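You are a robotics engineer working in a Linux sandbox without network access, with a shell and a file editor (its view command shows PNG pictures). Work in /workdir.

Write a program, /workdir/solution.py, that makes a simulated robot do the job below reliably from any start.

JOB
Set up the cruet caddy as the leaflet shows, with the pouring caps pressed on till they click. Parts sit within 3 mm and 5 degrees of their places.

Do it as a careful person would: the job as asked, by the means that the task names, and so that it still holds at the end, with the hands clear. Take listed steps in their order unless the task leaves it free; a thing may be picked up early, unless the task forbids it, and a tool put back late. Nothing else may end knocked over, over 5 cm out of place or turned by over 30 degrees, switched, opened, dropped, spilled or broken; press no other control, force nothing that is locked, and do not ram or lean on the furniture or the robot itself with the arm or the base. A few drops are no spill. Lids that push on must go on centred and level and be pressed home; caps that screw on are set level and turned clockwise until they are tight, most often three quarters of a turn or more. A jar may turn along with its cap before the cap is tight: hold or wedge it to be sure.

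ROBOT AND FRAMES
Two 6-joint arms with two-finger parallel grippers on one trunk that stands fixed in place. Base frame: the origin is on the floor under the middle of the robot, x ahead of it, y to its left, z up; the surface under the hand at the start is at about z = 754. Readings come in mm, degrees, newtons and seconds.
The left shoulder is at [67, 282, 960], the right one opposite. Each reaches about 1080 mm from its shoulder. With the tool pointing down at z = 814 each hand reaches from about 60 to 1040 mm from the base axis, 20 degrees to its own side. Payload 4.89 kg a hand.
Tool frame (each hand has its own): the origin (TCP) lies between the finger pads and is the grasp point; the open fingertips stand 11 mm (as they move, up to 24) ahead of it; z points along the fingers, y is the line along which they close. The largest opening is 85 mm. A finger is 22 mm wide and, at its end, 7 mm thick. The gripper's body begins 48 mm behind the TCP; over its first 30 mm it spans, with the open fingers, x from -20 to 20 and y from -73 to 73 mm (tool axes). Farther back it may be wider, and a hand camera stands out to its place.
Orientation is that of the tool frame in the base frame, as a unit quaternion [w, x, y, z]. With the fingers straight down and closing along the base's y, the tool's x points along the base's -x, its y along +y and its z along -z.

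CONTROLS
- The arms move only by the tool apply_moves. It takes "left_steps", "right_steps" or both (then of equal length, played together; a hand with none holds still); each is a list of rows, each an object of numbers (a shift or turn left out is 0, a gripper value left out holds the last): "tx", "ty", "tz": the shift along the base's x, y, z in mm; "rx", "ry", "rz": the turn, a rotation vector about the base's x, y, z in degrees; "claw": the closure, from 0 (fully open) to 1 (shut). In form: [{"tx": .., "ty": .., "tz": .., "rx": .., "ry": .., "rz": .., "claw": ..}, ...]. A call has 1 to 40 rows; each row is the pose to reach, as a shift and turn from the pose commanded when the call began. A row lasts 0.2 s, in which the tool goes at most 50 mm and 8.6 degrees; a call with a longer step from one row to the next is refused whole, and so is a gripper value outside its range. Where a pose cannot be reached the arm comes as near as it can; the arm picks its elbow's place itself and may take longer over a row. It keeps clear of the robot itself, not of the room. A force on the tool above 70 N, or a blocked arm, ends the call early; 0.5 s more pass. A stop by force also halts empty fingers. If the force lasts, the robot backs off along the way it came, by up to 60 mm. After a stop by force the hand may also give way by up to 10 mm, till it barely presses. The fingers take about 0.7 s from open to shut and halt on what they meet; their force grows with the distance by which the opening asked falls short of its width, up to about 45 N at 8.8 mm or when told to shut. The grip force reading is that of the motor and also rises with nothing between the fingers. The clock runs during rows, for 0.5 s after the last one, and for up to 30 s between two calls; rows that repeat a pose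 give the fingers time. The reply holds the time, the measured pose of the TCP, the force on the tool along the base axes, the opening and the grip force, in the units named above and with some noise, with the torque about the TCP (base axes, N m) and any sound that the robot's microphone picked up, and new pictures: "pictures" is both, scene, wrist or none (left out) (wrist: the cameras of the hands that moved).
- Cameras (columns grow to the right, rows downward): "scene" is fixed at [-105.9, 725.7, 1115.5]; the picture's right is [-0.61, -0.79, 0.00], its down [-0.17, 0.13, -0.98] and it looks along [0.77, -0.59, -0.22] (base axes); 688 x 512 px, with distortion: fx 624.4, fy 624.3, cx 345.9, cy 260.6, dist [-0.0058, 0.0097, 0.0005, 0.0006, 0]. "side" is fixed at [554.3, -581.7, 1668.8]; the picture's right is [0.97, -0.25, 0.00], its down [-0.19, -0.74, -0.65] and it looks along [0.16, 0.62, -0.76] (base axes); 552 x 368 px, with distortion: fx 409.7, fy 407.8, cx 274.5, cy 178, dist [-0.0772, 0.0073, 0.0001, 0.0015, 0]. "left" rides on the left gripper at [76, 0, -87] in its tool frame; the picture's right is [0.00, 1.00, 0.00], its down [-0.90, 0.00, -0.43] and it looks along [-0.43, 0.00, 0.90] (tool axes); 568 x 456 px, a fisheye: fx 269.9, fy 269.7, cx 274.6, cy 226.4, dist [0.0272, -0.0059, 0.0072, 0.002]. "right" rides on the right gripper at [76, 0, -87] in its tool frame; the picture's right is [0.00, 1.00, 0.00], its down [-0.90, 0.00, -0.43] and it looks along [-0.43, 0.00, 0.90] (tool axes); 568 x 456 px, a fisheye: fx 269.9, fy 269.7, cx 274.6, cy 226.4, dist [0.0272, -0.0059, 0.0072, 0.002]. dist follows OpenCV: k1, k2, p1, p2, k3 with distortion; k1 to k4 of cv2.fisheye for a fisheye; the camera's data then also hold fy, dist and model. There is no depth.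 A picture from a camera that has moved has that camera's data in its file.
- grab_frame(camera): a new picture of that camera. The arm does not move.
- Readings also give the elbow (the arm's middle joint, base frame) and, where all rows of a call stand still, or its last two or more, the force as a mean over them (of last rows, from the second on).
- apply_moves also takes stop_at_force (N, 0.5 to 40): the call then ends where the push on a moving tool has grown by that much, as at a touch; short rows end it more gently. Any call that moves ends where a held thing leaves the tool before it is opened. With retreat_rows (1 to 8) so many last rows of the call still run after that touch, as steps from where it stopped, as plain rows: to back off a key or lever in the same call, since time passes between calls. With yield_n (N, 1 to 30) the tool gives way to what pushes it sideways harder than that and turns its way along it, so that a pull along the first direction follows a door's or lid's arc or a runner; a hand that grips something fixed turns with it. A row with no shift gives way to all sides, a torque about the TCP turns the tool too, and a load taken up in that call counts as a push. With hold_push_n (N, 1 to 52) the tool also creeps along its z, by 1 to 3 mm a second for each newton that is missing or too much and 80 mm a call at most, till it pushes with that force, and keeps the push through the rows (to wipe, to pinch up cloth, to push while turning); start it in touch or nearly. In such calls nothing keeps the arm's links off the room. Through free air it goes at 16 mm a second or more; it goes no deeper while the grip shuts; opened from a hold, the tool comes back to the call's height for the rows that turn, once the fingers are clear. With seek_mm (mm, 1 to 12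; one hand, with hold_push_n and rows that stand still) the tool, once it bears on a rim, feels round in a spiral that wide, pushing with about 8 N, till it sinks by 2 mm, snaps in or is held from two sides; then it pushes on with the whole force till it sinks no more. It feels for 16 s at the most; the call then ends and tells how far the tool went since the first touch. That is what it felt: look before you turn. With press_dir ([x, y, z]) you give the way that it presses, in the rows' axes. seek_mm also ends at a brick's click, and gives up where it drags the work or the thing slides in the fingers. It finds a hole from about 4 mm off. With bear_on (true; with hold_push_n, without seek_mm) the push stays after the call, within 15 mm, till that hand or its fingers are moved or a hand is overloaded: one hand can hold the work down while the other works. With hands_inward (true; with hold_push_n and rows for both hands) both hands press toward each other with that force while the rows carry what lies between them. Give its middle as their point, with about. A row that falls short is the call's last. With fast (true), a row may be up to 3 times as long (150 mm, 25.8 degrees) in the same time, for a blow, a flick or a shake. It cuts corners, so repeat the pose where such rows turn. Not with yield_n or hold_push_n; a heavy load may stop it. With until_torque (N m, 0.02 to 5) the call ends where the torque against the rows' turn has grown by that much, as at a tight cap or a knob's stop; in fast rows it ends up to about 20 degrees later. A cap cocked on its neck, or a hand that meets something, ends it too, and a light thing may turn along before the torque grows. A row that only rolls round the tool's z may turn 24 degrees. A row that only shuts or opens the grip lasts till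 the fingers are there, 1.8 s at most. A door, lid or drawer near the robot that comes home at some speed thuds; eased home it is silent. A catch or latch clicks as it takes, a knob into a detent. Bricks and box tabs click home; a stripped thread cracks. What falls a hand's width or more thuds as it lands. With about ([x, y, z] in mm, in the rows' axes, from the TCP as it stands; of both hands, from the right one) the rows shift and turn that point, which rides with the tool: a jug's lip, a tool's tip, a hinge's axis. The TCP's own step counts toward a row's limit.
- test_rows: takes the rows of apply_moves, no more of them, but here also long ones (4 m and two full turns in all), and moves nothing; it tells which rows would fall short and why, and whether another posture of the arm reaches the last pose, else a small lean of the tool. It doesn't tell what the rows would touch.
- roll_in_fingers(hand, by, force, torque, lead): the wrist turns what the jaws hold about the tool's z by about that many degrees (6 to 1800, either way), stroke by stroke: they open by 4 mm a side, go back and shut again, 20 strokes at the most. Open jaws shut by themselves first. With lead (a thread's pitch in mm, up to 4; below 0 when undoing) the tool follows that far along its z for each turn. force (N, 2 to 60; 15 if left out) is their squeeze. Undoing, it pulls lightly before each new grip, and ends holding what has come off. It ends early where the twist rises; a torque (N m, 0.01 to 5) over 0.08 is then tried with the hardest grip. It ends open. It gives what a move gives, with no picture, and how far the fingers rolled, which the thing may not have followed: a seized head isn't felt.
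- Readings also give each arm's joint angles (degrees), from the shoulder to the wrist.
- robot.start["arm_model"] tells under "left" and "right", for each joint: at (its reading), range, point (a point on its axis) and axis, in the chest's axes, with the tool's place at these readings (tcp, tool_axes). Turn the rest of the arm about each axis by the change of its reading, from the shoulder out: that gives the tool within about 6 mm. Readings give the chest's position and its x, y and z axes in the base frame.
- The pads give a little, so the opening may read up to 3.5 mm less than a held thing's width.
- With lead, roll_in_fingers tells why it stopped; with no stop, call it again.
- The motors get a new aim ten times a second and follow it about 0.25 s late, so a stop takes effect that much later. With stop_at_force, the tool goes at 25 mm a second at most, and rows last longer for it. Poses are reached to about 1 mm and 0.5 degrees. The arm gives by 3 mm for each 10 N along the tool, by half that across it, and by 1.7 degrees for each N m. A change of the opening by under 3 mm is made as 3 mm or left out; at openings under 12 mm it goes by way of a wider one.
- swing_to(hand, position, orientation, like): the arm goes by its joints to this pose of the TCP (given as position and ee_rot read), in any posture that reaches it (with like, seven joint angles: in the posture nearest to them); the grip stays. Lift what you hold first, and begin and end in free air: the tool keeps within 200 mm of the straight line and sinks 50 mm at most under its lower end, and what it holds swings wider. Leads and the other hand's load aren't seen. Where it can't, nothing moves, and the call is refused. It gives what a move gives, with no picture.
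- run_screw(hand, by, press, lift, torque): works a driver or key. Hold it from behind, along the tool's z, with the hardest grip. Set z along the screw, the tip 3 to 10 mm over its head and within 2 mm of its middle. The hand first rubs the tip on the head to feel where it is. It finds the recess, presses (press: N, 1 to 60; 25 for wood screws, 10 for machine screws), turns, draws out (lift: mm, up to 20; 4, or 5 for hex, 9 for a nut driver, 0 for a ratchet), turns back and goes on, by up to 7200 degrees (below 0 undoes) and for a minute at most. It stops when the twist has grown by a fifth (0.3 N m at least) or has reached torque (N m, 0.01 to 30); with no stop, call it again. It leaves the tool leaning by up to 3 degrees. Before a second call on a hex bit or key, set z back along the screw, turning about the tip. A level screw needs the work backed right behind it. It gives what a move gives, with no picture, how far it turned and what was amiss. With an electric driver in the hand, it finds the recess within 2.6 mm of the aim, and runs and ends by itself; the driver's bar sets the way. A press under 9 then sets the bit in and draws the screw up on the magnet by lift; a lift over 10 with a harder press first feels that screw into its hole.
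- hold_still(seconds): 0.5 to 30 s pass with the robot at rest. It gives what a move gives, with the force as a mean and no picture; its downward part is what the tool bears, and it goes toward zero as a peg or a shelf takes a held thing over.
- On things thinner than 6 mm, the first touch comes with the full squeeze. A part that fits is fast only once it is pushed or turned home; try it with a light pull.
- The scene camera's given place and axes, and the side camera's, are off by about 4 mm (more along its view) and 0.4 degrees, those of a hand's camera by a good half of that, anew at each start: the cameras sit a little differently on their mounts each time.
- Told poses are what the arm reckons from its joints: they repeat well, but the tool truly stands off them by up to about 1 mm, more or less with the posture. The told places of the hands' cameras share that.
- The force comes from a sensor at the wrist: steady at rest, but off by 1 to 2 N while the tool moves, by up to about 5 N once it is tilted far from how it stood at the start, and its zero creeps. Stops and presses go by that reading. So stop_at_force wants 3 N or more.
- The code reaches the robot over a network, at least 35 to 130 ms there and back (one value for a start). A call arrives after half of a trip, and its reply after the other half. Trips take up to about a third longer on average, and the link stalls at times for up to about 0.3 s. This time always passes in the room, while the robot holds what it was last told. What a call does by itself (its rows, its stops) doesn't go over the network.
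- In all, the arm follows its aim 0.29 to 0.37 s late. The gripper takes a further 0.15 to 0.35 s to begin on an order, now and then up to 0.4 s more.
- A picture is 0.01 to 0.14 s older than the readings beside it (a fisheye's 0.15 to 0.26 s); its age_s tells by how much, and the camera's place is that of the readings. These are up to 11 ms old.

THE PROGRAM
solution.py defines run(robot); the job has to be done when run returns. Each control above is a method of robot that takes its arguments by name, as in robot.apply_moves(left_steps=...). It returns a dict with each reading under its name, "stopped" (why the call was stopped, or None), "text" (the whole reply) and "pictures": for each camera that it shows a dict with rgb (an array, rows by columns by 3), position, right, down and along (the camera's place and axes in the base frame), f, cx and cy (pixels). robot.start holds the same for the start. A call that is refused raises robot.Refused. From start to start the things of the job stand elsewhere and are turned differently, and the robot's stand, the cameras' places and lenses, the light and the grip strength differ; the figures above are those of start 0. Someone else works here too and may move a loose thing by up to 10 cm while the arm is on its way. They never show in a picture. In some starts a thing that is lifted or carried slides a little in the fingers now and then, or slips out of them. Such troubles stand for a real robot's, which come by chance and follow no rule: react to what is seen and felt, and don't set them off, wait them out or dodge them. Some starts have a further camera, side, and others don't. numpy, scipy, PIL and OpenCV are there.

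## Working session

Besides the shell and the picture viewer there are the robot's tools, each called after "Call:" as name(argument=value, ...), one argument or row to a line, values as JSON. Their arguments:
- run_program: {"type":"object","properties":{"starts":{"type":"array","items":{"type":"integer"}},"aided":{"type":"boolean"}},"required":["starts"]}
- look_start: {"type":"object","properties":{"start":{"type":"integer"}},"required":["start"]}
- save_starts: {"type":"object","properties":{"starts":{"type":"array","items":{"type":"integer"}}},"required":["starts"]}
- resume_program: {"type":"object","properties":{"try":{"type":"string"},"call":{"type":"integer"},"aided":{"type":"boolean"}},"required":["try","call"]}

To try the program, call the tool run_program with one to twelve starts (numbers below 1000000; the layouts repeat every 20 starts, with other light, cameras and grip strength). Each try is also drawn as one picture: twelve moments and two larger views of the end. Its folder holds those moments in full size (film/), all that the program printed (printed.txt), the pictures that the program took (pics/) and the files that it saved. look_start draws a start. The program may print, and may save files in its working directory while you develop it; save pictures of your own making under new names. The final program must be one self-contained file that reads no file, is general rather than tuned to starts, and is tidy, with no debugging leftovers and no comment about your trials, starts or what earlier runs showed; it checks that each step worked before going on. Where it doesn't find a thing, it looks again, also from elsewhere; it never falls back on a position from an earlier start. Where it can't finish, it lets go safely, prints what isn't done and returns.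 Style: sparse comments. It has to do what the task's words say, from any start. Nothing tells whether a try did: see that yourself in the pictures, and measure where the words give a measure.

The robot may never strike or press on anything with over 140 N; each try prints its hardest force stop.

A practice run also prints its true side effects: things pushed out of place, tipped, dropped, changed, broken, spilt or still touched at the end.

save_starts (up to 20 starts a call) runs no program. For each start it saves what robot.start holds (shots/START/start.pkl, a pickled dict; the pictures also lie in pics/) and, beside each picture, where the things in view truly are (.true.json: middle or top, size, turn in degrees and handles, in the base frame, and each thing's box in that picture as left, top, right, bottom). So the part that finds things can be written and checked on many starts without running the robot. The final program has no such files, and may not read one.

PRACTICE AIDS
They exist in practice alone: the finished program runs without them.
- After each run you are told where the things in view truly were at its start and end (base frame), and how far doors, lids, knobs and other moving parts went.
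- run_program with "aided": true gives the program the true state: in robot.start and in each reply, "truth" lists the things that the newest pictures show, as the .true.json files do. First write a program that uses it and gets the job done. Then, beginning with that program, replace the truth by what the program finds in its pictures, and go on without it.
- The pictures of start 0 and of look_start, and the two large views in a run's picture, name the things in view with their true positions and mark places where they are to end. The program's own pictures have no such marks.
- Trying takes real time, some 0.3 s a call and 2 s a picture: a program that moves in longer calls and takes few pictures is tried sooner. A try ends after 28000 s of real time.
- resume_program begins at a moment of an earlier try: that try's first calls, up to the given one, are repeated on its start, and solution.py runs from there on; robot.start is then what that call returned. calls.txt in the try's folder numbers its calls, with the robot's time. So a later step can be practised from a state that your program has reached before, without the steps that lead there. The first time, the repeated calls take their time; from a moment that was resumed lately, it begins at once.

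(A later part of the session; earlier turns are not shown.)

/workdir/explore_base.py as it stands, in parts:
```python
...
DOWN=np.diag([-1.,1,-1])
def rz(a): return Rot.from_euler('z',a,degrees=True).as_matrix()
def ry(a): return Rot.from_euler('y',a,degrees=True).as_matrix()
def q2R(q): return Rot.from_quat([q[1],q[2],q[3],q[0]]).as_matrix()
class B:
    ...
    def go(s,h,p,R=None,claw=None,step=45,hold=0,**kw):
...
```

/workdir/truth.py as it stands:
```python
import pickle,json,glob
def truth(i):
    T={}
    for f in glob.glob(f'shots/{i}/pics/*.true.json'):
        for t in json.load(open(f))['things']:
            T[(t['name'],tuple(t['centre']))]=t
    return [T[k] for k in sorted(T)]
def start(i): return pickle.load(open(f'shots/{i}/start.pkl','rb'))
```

View /workdir/v/a.jpg

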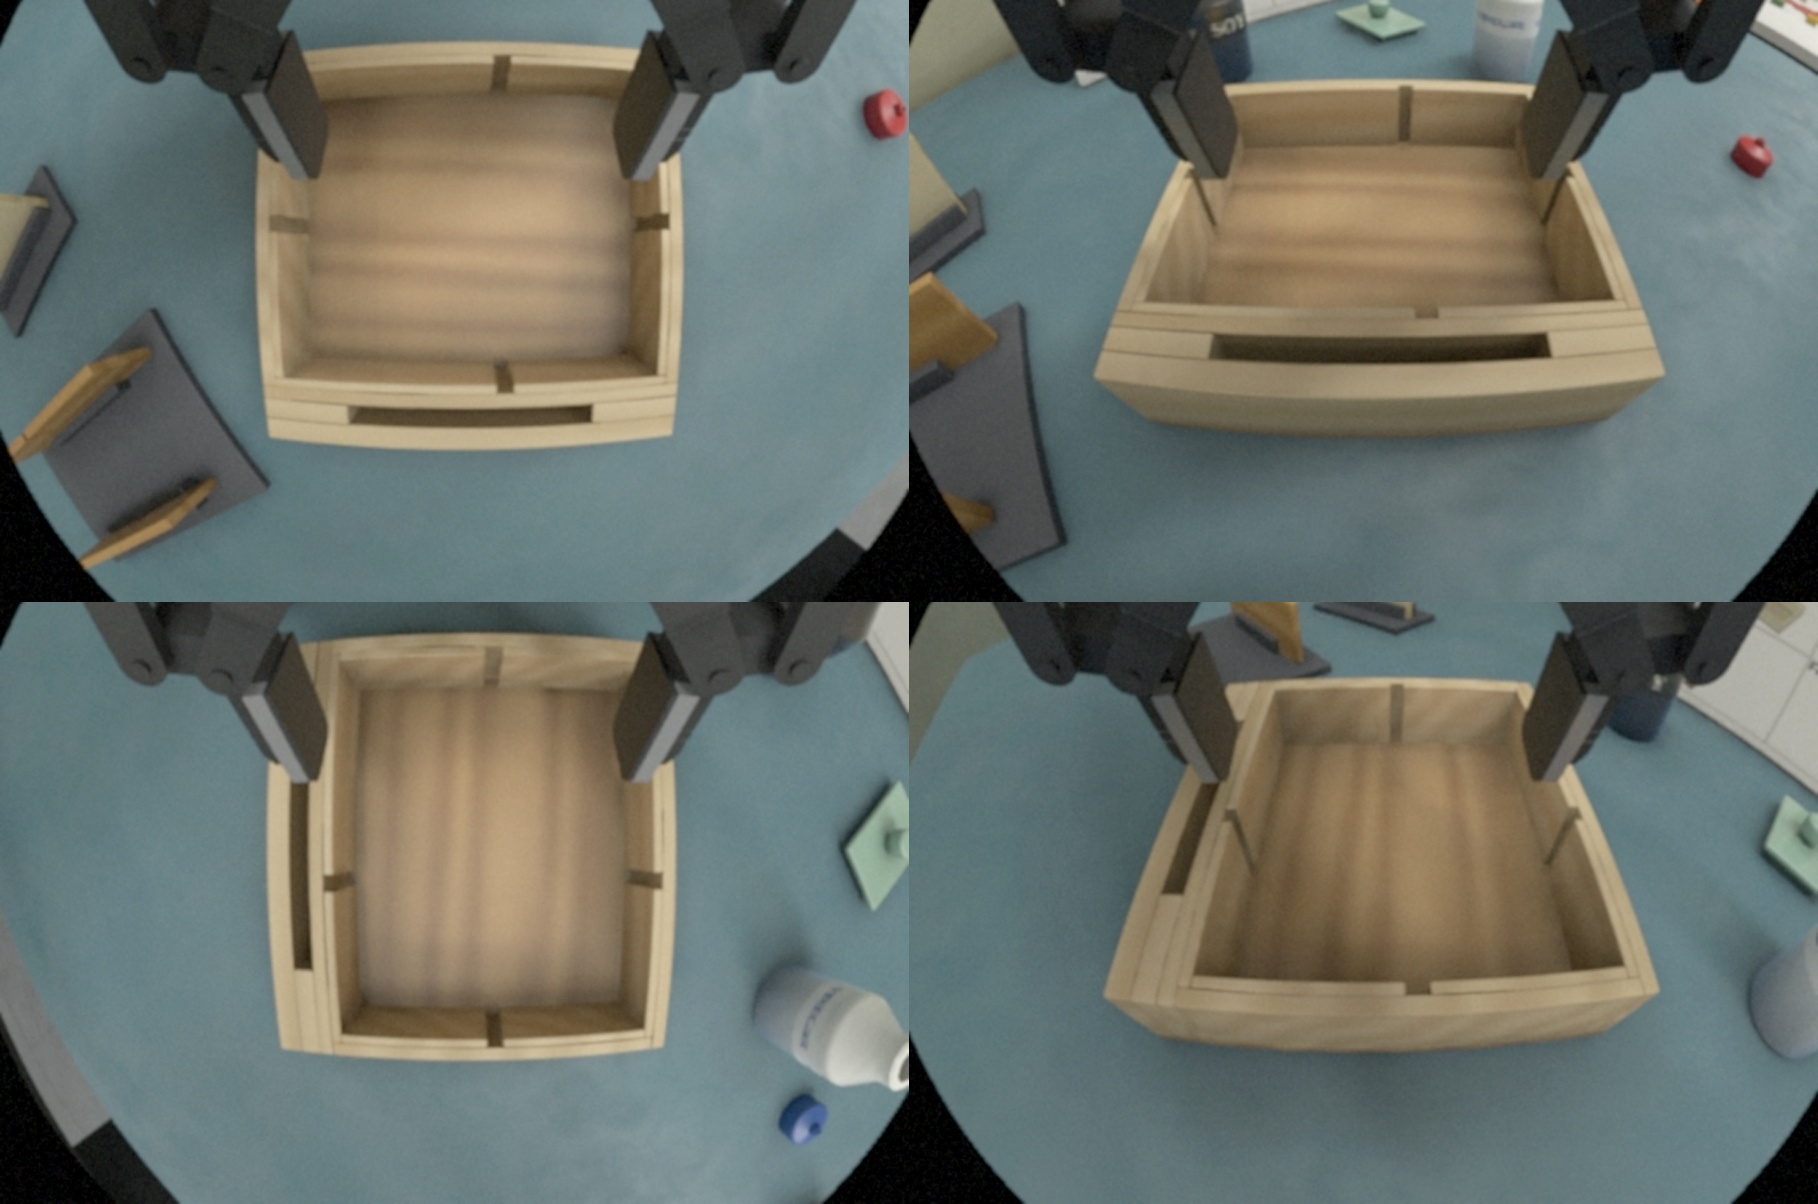

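View /workdir/v/b.jpg

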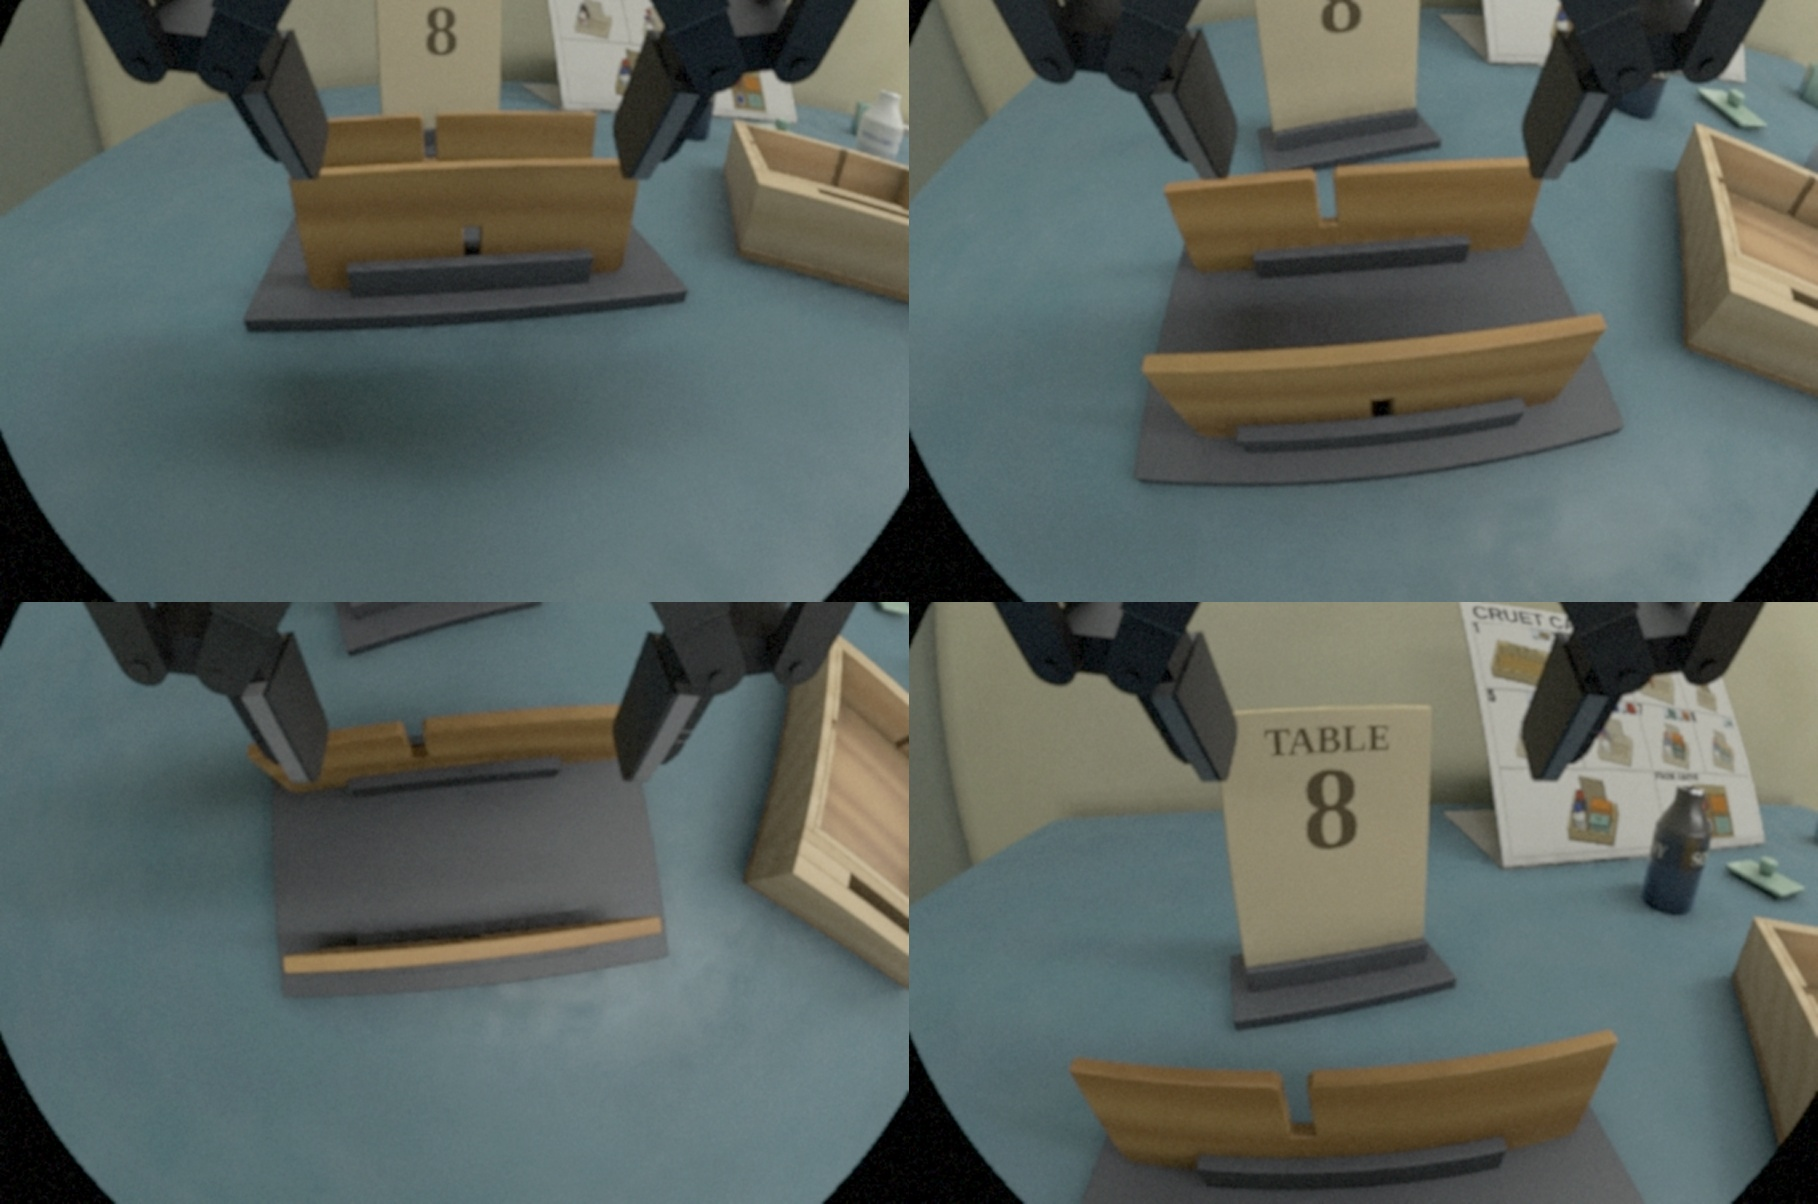

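View /workdir/v/c.jpg

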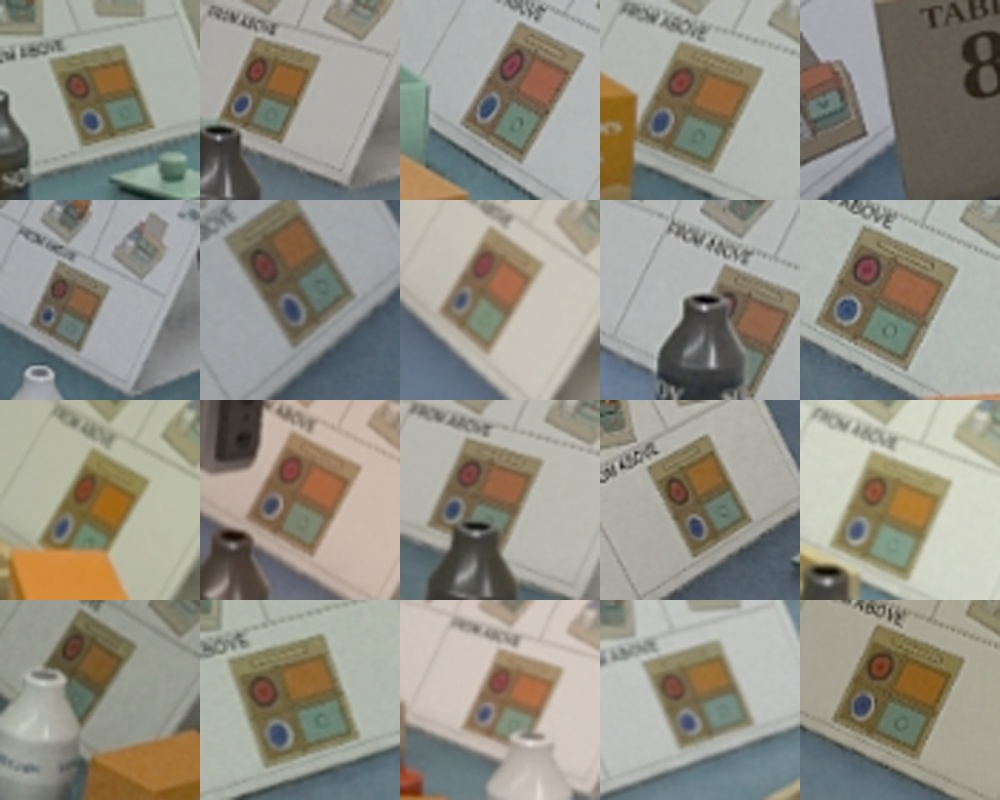

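```bash
cd /workdir; python3 -c "
from truth import *
from explore_base import *
np.set_printoptions(precision=2,suppress=True)
for i in range(0,20,2):
    s=start(i);o=[]
    for h in('left','right'):
        p=s['pictures'][h];R=q2R(s[h+'_ee_rot'])
        C=R.T@np.c_[p['right'],p['down'],p['along']]
        g=cv2.cvtColor(p['rgb'],cv2.COLOR_RGB2GRAY).astype(np.float32)
        o+=[R.T@(p['position']-s[h+'_position']),Rot.from_matrix(C).as_euler('zyx',degrees=True)]
    print(i,*o)
ims=[]
for i in range(6):
    s=start(i)
    for h in('left','right'):
        im=s['pictures'][h]['rgb'][250:410,130:430,::-1];im=(255*(im/255.)**0.55).astype(np.uint8)
        im=cv2.resize(im,None,fx=1.5,fy=1.5)
        cv2.line(im,(0,24),(450,24),(0,0,255));cv2.line(im,(80,0),(80,240),(0,0,255));cv2.line(im,(354,0),(354,240),(0,0,255))
        ims.append(im)
cv2.imwrite('v/a.jpg',np.vstack([np.hstack(ims[r*3:r*3+3]) for r in range(4)]))
"
cat explore_base.py > solution.py; cat >> solution.py <<'E'
def run(robot):
    b=B(robot)
    T={t['name']+(str(i) if t['name']=='pouring cap' else ''):t for i,t in enumerate(robot.start['truth'])}
    log=[]
    def look(h,name,c,yaw,tilt,dist):
        R=rz(yaw)@ry(tilt)@DOWN
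        cam=R@np.array([76,0,-87.]); d=R@np.array([-0.2,0,0.98])
        p=np.array(c)-d*dist-cam
        b.go(h,p,R,hold=2)
        r=robot.grab_frame(camera=h)
        log.append((name,h,r['pictures'][h],{k:v for k,v in b.last.items() if k!='pictures'}))
        if len(log)==1: print({k:v for k,v in r.items() if k not in('pictures','truth')})
    b.go('left',[500,500,1100])
    h='right'
    c=T['cruet caddy']['centre']
    for yaw,tilt,d in((0,0,240),(60,0,220),(120,0,220),(180,0,220),(100,-25,220),(30,-25,220),(-40,0,220),(-100,0,220),(20,15,260)):
        look(h,'caddy',c,yaw,tilt,d)
    for n in T:
        if n.split()[0] in('pouring','chilli','wipes','vinegar'):
            c=np.array(T[n]['centre']); az=np.degrees(np.arctan2(c[1]+420,c[0]-60))
            b.go(h,[*b.p[h][:2],950])
            b.go(h,[c[0]-80,c[1]-30,950],rz(az)@ry(-10)@DOWN)
            dd=T[n]['size'][2]/2
            for yaw,tilt,d in((0,-10,135+dd),(-35,-35,145+dd),(0,-55,160+dd),(35,-35,145+dd)):
                look(h,n,c+[0,0,8],az+yaw,tilt,d)
    b.go(h,[*b.p[h][:2],950])
    b.go(h,[500,-350,950],DOWN)
    for cl in (0,.1,.2,.3,.4,.5,.6,.7,.8,.9,1):
        r=b.go(h,b.p[h],claw=cl,hold=3,pictures='both')
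        print(cl,r['right_grip_width'],r['right_gripper_force'],list(r['pictures']))
        log.append(('claw',h,r['pictures'].get(h),{k:v for k,v in b.last.items() if k!='pictures'}))
    pickle.dump((T,log),open('log.pkl','wb'))
E
```

```text
0 [ 75.3   1.  -87.8] [ 90.02 -25.52   0.1 ] [ 76.57  -0.2  -86.45] [ 90.03 -25.56   0.11]
2 [ 75.4   1.3 -87.7] [ 90.03 -25.41  -0.01] [ 76.3  -0.4 -86.6] [ 90.05 -25.42   0.01]
4 [ 75.12   1.05 -87.65] [ 90.08 -25.5    0.04] [ 76.35   0.15 -86.4 ] [ 90.02 -25.56   0.07]
6 [ 75.    1.1 -87.7] [ 90.   -25.46   0.06] [ 76.3   0.  -86.6] [ 90.01 -25.48   0.03]
8 [ 75.22   1.05 -87.65] [ 90.01 -25.58   0.12] [ 76.5   0.  -86.4] [ 89.95 -25.6    0.08]
10 [ 75.21   1.6  -87.5 ] [ 89.99 -25.51  -0.01] [ 76.4  -0.3 -86.6] [ 90.07 -25.59  -0.03]
12 [ 74.98   0.8  -87.65] [ 90.03 -25.54   0.04] [ 76.6   0.2 -86.4] [ 90.03 -25.54   0.08]
14 [ 75.2   0.9 -87.7] [ 89.99 -25.46   0.08] [ 76.43   0.   -86.45] [ 89.99 -25.44   0.06]
16 [ 75.2   1.1 -87.6] [ 89.94 -25.63   0.02] [ 76.27  -0.4  -86.15] [ 89.88 -25.68  -0.  ]
18 [ 75.3   1.2 -87.3] [ 90.01 -25.54  -0.05] [ 76.2   -0.05 -86.7 ] [ 89.92 -25.47  -0.11]
```

View /workdir/v/a.jpg

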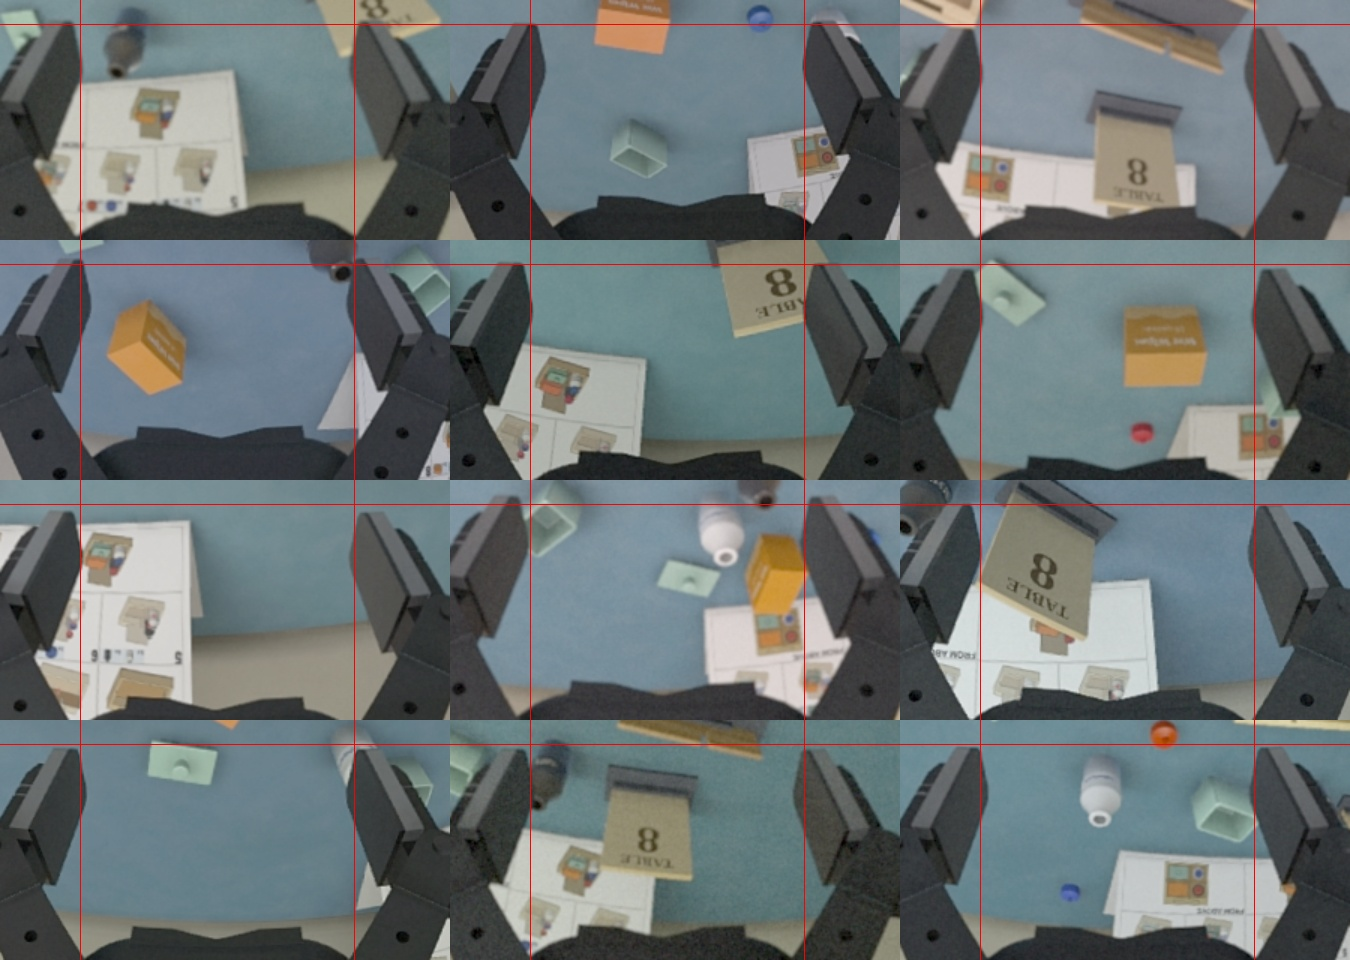

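Call:
run_program(
  starts=[0],
  aided=true,
)

```text
start 0: the program ran to its end; ended at 129 s after 92 calls; force stops 0; side effects: none; picture: runs/003_start0/film.png
truly, at the start (base frame, mm): cruet caddy middle [622.0, 186.0, 777.0], turned 62.0 degrees; long divider middle [647.0, 460.0, 788.0], turned -84.0 degrees; short divider middle [563.0, 451.0, 788.0], turned -84.0 degrees; number sign middle [767.0, 474.0, 832.0], turned -71.0 degrees; soy cruet middle [846.0, 209.0, 804.0], turned -68.0 degrees; vinegar cruet middle [747.0, 11.0, 804.0], turned -30.0 degrees; chilli pot middle [971.0, -257.0, 784.0], turned 49.0 degrees; chilli pot lid middle [867.0, 57.0, 768.0], turned 9.0 degrees; wipes carton middle [708.0, -252.0, 791.0], turned -101.0 degrees; pouring cap middle [565.0, -111.0, 767.0], turned -179.0 degrees; pouring cap middle [736.0, -88.0, 767.0], turned -58.0 degrees; divider rest middle [605.0, 455.0, 765.0], turned -84.0 degrees; sign rest middle [767.0, 474.0, 765.0], turned -71.0 degrees
truly, at the end (base frame, mm): cruet caddy middle [622.0, 186.0, 777.0], turned 62.0 degrees; long divider middle [647.0, 460.0, 788.0], turned -84.0 degrees; short divider middle [563.0, 451.0, 788.0], turned -84.0 degrees; number sign middle [767.0, 474.0, 832.0], turned -71.0 degrees; soy cruet middle [846.0, 209.0, 804.0], turned -68.0 degrees; vinegar cruet middle [747.0, 11.0, 804.0], turned -30.0 degrees; chilli pot middle [971.0, -257.0, 784.0], turned 49.0 degrees; chilli pot lid middle [867.0, 57.0, 768.0], turned 9.0 degrees; wipes carton middle [708.0, -252.0, 791.0], turned -101.0 degrees; pouring cap middle [565.0, -111.0, 767.0], turned -179.0 degrees; pouring cap middle [736.0, -88.0, 767.0], turned -58.0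 degrees; divider rest middle [605.0, 455.0, 765.0], turned -84.0 degrees; sign rest middle [767.0, 474.0, 765.0], turned -71.0 degrees
{'stopped': None, 'text': 'taken', 'taken': ''}
0 85.1 0.1 ['scene', 'right']
0.1 77.2 0.1 ['scene', 'right']
0.2 68.3 0.1 ['scene', 'right']
0.3 59.1 0.1 ['scene', 'right']
0.4 51.2 0.0 ['scene', 'right']
0.5 42.2 0.0 ['scene', 'right']
0.6 34.3 0.1 ['scene', 'right']
0.7 25.1 0.0 ['scene', 'right']
0.8 17.2 0.1 ['scene', 'right']
0.9 8.2 0.1 ['scene', 'right']
1 0.0 36.5 ['scene', 'right']
```

```bash
cd /workdir; python3 -c "
import cv2,numpy as np,pickle
T,log=pickle.load(open('runs/003_start0/log.pkl','rb'))
g=lambda im:(255*(im/255.)**0.7).astype(np.uint8)
ims=[cv2.resize(g(l[2]['rgb'])[190:370,185:365,::-1][::-1,::-1],(300,300),interpolation=cv2.INTER_CUBIC) for l in log if l[0] not in('caddy','claw')]
print([l[0] for l in log])
cv2.imwrite('v/a.jpg',np.hstack([np.vstack(ims[r*4:r*4+3]) for r in range(6)]))
ims=[g(l[2]['rgb'])[230:,60:500,::-1] for l in log if l[0]=='claw']
cv2.imwrite('v/b.jpg',np.vstack([np.hstack([ims[k] for k in r]) for r in ((0,3,5),(7,9,10))]))
"
```

```text
['caddy', 'caddy', 'caddy', 'caddy', 'caddy', 'caddy', 'caddy', 'caddy', 'caddy', 'vinegar cruet', 'vinegar cruet', 'vinegar cruet', 'vinegar cruet', 'chilli pot', 'chilli pot', 'chilli pot', 'chilli pot', 'chilli pot lid', 'chilli pot lid', 'chilli pot lid', 'chilli pot lid', 'wipes carton', 'wipes carton', 'wipes carton', 'wipes carton', 'pouring cap9', 'pouring cap9', 'pouring cap9', 'pouring cap9', 'pouring cap10', 'pouring cap10', 'pouring cap10', 'pouring cap10', 'claw', 'claw', 'claw', 'claw', 'claw', 'claw', 'claw', 'claw', 'claw', 'claw', 'claw']
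```

View /workdir/v/a.jpg

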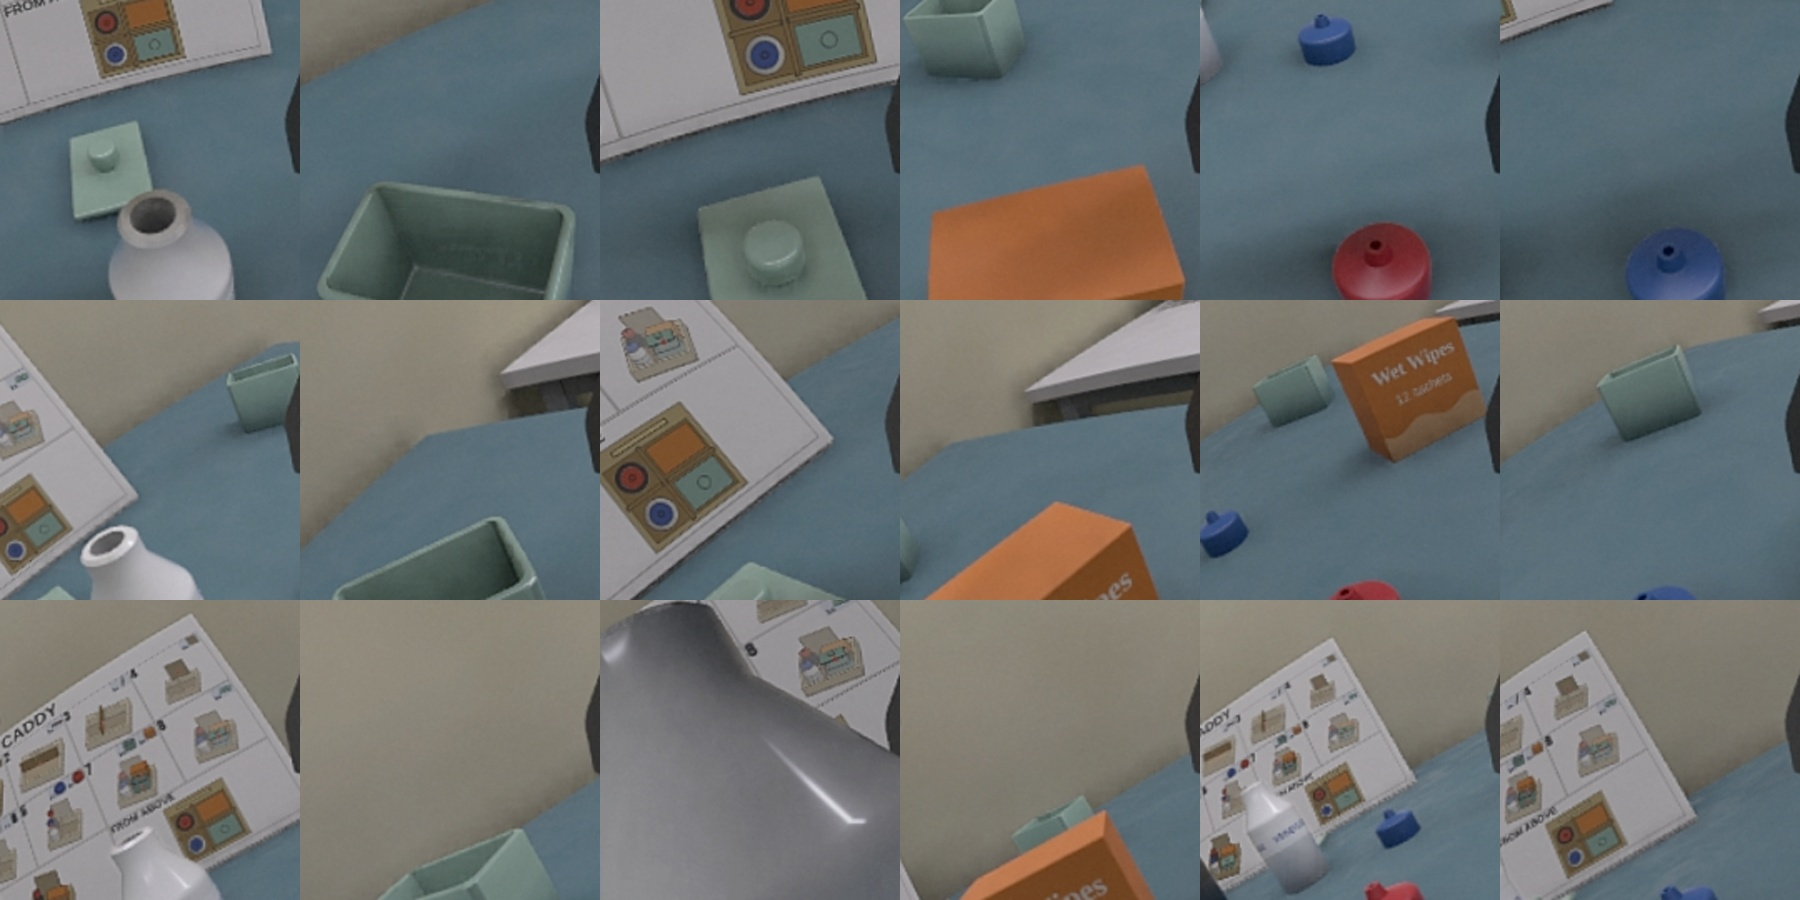

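View /workdir/v/b.jpg

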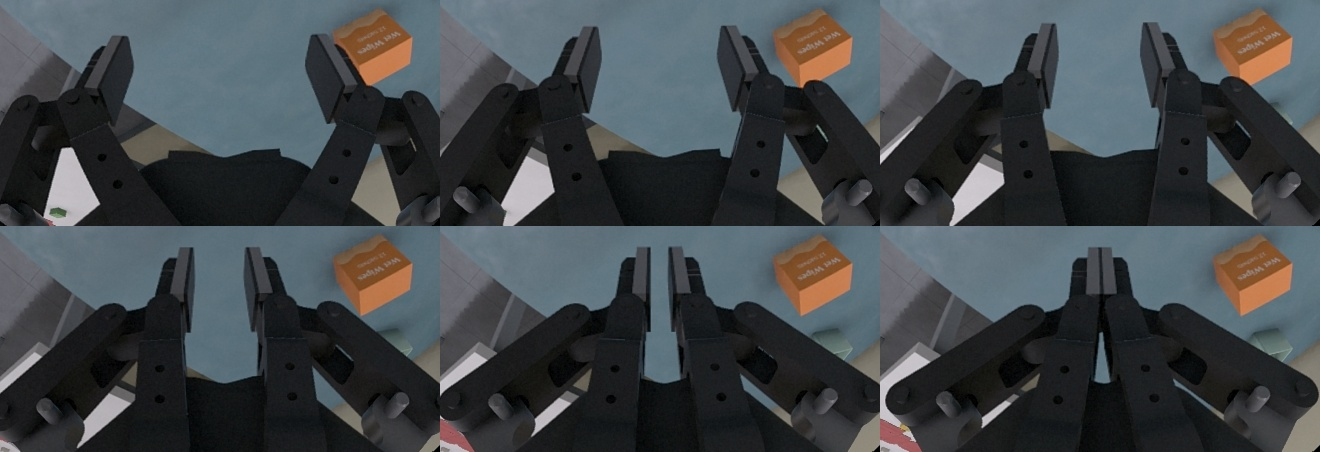

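```bash
cd /workdir; mkdir -p data; cp runs/003_start0/log.pkl data/log0.pkl; cat > meas.py <<'E'
import numpy as np, cv2, pickle
from scipy.spatial.transform import Rotation as Rot
from explore_base import q2R,rz,ry,DOWN
np.set_printoptions(precision=2,suppress=True,linewidth=160)
def Tm(R,p):
    T=np.eye(4);T[:3,:3]=R;T[:3,3]=p;return T
def dT(x): return Tm(Rot.from_rotvec(x[3:6],degrees=True).as_matrix(),x[:3])
def ap(T,P): return P@T[:3,:3].T+T[:3,3]
def camT(p):
    U,_,V=np.linalg.svd(np.c_[p['right'],p['down'],p['along']]);return Tm(U@V,p['position'])
def proj(p,Q):
    r=np.hypot(Q[...,0],Q[...,1])+1e-9;t=np.arctan2(r,Q[...,2]);k=p['dist'];t2=t*t
    s=t*(1+t2*(k[0]+t2*(k[1]+t2*(k[2]+t2*k[3]))))/r
    return np.stack([p['cx']+p['f']*s*Q[...,0],p['cy']+p['fy']*s*Q[...,1]],-1)
def ortho(p,T,xs,ys,z):
    X,Y=np.meshgrid(xs,ys);uv=proj(p,ap(T,np.stack([X,Y,X*0+z],-1))).astype(np.float32)
    return cv2.remap(p['rgb'],uv[...,0],uv[...,1],cv2.INTER_CUBIC)[...,::-1].copy()
def search(p,uv,n,rng):
    im=p.setdefault('fl',cv2.GaussianBlur(p['rgb'].astype(np.float32),(0,0),0.6))
    s=np.arange(-rng-1,rng+1.01,0.5);t=n[:,::-1]*[1,-1];pr=0
    for o in(-1,0,1):
        q=(uv[:,None]+o*t[:,None]+s[None,:,None]*n[:,None]).astype(np.float32)
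        pr=pr+cv2.remap(im,q[...,0],q[...,1],cv2.INTER_CUBIC)/3
    g=np.linalg.norm(pr[:,2:]-pr[:,:-2],axis=2);s=s[1:-1]
    pk=(g[:,1:-1]>=g[:,2:])&(g[:,1:-1]>=g[:,:-2])
    k=np.argmax(g[:,1:-1]*pk*np.exp(-.5*(s[1:-1]/rng)**2),1)+1;i=np.arange(len(k))
    a,b,c=g[i,k-1],g[i,k],g[i,k+1]
    return s[k]+0.25*np.clip((a-c)/(a-2*b+c-1e-6),-1,1),b*pk[i,k-1]
def fit(fun,x,sig,pics,rngs=(8,5,3,2,2,2),thr=4):
    x=np.array(x,float);x0=x.copy();sig=np.array(sig,float)
    for rng in rngs:
        obs=[]
        for p,(Q,D,ok) in zip(pics,fun(x)):
            uv=proj(p,Q);t=proj(p,Q+.1*D)-uv;n=t[:,::-1]*[1,-1];n/=np.linalg.norm(n,axis=1)[:,None]+1e-12
            d,g=search(p,uv,n,rng);ok=ok&(g>thr)&(uv>5).all(1)&(uv<[563,451]).all(1)
            obs.append((ok,(uv+d[:,None]*n)[ok],n[ok]))
        res=lambda x:[((proj(p,Q[o[0]])-o[1])*o[2]).sum(1) for p,(Q,_,_),o in zip(pics,fun(x),obs)]
        f=lambda x:np.concatenate(res(x))
        r=f(x);J=np.array([(f(x+e*.01)-r)/.01 for e in np.eye(len(x))]).T;dx=np.zeros(len(x))
        for it in range(8):
            w=1/(1+((r+J@dx)/(rng/5))**2)
            dx=np.linalg.solve(J.T@(J*w[:,None])+np.diag(sig**-2.),-J.T@(w*r)-(x-x0)/sig**2)
        x=x+dx
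    return x,res(x),obs
def segs(L):
    P=[];D=[]
    for a,b,n in L:
        a=np.array(a,float);b=np.array(b,float);t=(np.arange(n)+.7)/(n+.4)
        P.append(a+t[:,None]*(b-a));D.append(np.tile((b-a)/np.linalg.norm(b-a),(n,1)))
    return np.vstack(P),np.vstack(D)
def draw(p,Q,k=3,col=(0,0,255),im=None):
    if im is None: im=cv2.resize((255*(p['rgb'][...,::-1]/255.)**.7).astype(np.uint8),None,fx=k,fy=k,interpolation=cv2.INTER_CUBIC)
    for u in (proj(p,Q)+.5)*k-.5: cv2.circle(im,(int(u[0]*8),int(u[1]*8)),8,col,-1,cv2.LINE_AA,3)
    return im
E
cat > m1.py <<'E'
from meas import *
T,log=pickle.load(open('data/log0.pkl','rb'))
pics=[l[2] for l in log if l[0]=='caddy']
for l in log[:12]:
    M=np.linalg.inv(Tm(q2R(l[3]['right_ee_rot']),l[3]['right_position']))@camT(l[2]);print(M[:3,3],Rot.from_matrix(M[:3,:3]).as_euler('zyx',degrees=True))
def model(d):
    a,b=d[:2]
    return segs([((-a,-b,46),(a,-b,46),50),((-a,b,46),(a,b,46),50),((a,-b,46),(a,b,46),50),((-a,-b,46),(-a,b,46),50)])
def rel(x,p): return np.linalg.inv(camT(p)@dT(x[:6]))@Tm(rz(x[9]),x[6:9])
def fun(x):
    P,D=model(x[10:]);o=[]
    for p in pics:
        M=rel(x,p);Q=ap(M,P);o.append((Q,D@M[:3,:3].T,proj(p,Q)[:,1]<258))
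    return o
x,r,obs=fit(fun,[0]*6+[622,186,754,62,89,84.5],[3]*3+[.5]*3+[9]*6,pics)
print(x,[round(float(np.median(abs(a))),2) for a in r])
np.save('data/x0.npy',x)
xs=np.arange(-100,100,.25)
ims=[]
for k in (2,3):
    im=ortho(pics[k],rel(x,pics[k]),xs,-xs,46)
    for g in range(0,800,40):
        for h in range(0,800,40): cv2.circle(im,(g,h),1,(0,0,255),-1)
    ims.append(im)
cv2.imwrite('v/a.png',np.hstack(ims))
E
python3 m1.py
```

```text
[ 76.2   0.3 -86.5] [ 90.03 -25.44   0.14]
[ 76.35   0.19 -86.56] [ 90.09 -25.48   0.08]
[ 76.28  -0.36 -86.47] [ 90.02 -25.41  -0.15]
[ 76.3  -0.2 -86.6] [ 90.03 -25.47  -0.09]
[ 76.23   0.13 -86.56] [ 90.07 -25.32   0.05]
[ 76.41  -0.29 -86.53] [ 89.88 -25.5    0.03]
[ 76.49  -0.26 -86.45] [ 89.92 -25.56  -0.04]
[ 76.34  -0.18 -86.52] [ 89.96 -25.62  -0.04]
[ 76.3    0.12 -86.7 ] [ 90.08 -25.41   0.11]
[ 76.48  -0.13 -86.47] [ 90.01 -25.47   0.11]
[ 76.42  -0.19 -86.78] [ 89.91 -25.55   0.08]
[ 76.25  -0.06 -86.32] [ 89.95 -25.47  -0.02]
[ -2.98   0.79  -5.22  -0.34   0.34   0.17 622.33 185.53 753.07  62.5   89.5   84.99] [0.11, 0.1, 0.06, 0.08, 0.11, 0.1, 0.08, 0.09, 0.15]
```

View /workdir/v/a.png

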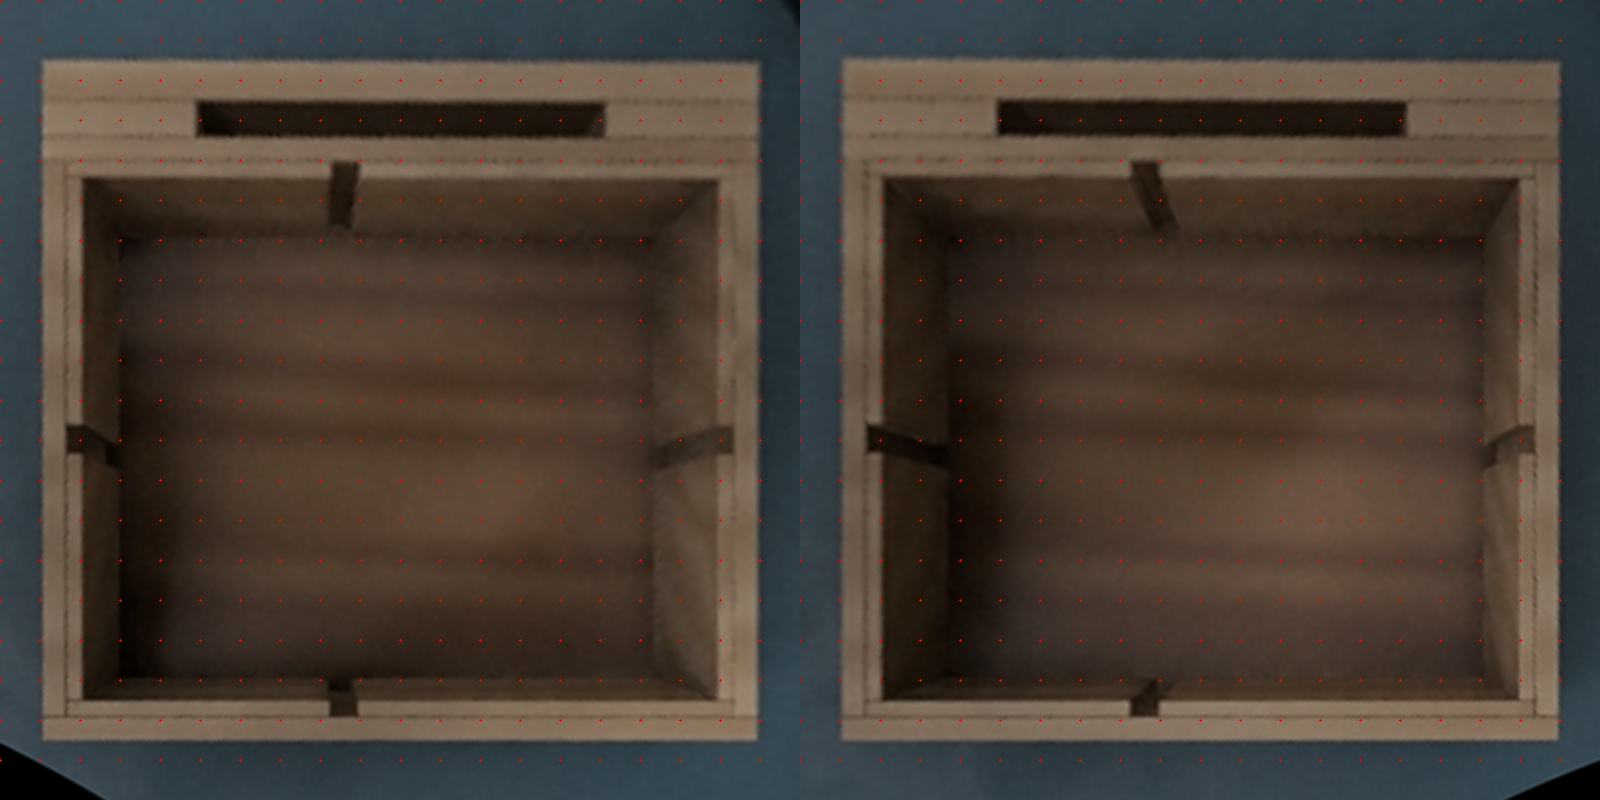

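```bash
cd /workdir; cat > m2.py <<'E'
from meas import *
from truth import *
T,log=pickle.load(open('data/log0.pkl','rb'));x=np.load('data/x0.npy')
# leaflet plane: front foot line, leaning back
R0=rz(-81);c=np.array([1049,145,754.])
def plane(lean,off): return Tm(R0@Rot.from_euler('x',90-lean,degrees=True).as_matrix(),c+R0@[0,-96.5+off,0])
ims=[]
for k in (17,18):
    p=log[k][2];M=np.linalg.inv(camT(p)@dT(x[:6]))@plane(27,0)
    ims.append(ortho(p,M,np.arange(50,150,.125),np.arange(100,0,-.125),0))
cv2.imwrite('v/a.png',cv2.convertScaleAbs(np.hstack(ims),alpha=1.6))
p=log[18][2];M=np.linalg.inv(camT(p)@dT(x[:6]))@plane(27,0)
p2=log[20][2];M2=np.linalg.inv(camT(p2)@dT(x[:6]))@plane(27,0)
a=cv2.convertScaleAbs(ortho(p2,M2,np.arange(-210,210,.3),np.arange(190,0,-.3),0),alpha=1.5)
o=[]
for i in range(20):
    s=start(i)['pictures']['side']
    for t in json.load(open(f'shots/{i}/pics/000_side.true.json'))['things']:
        if t['name']=='number sign':
            v=s['position']-t['centre']
            if (rz(t['yaw'])[:,1]@v)/np.linalg.norm(v)>.2:
                b=t['box'];o.append(cv2.resize(cv2.getRectSubPix(s['rgb'][...,::-1].copy(),(80,80),((b[0]+b[2])/2,(b[1]+b[3])/2)),(280,280),interpolation=cv2.INTER_CUBIC))
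print(len(o));o=(o*5)[:5]
cv2.imwrite('v/b.jpg',np.vstack([a,np.hstack(o)]))
E
python3 m2.py
```

```text
5
```

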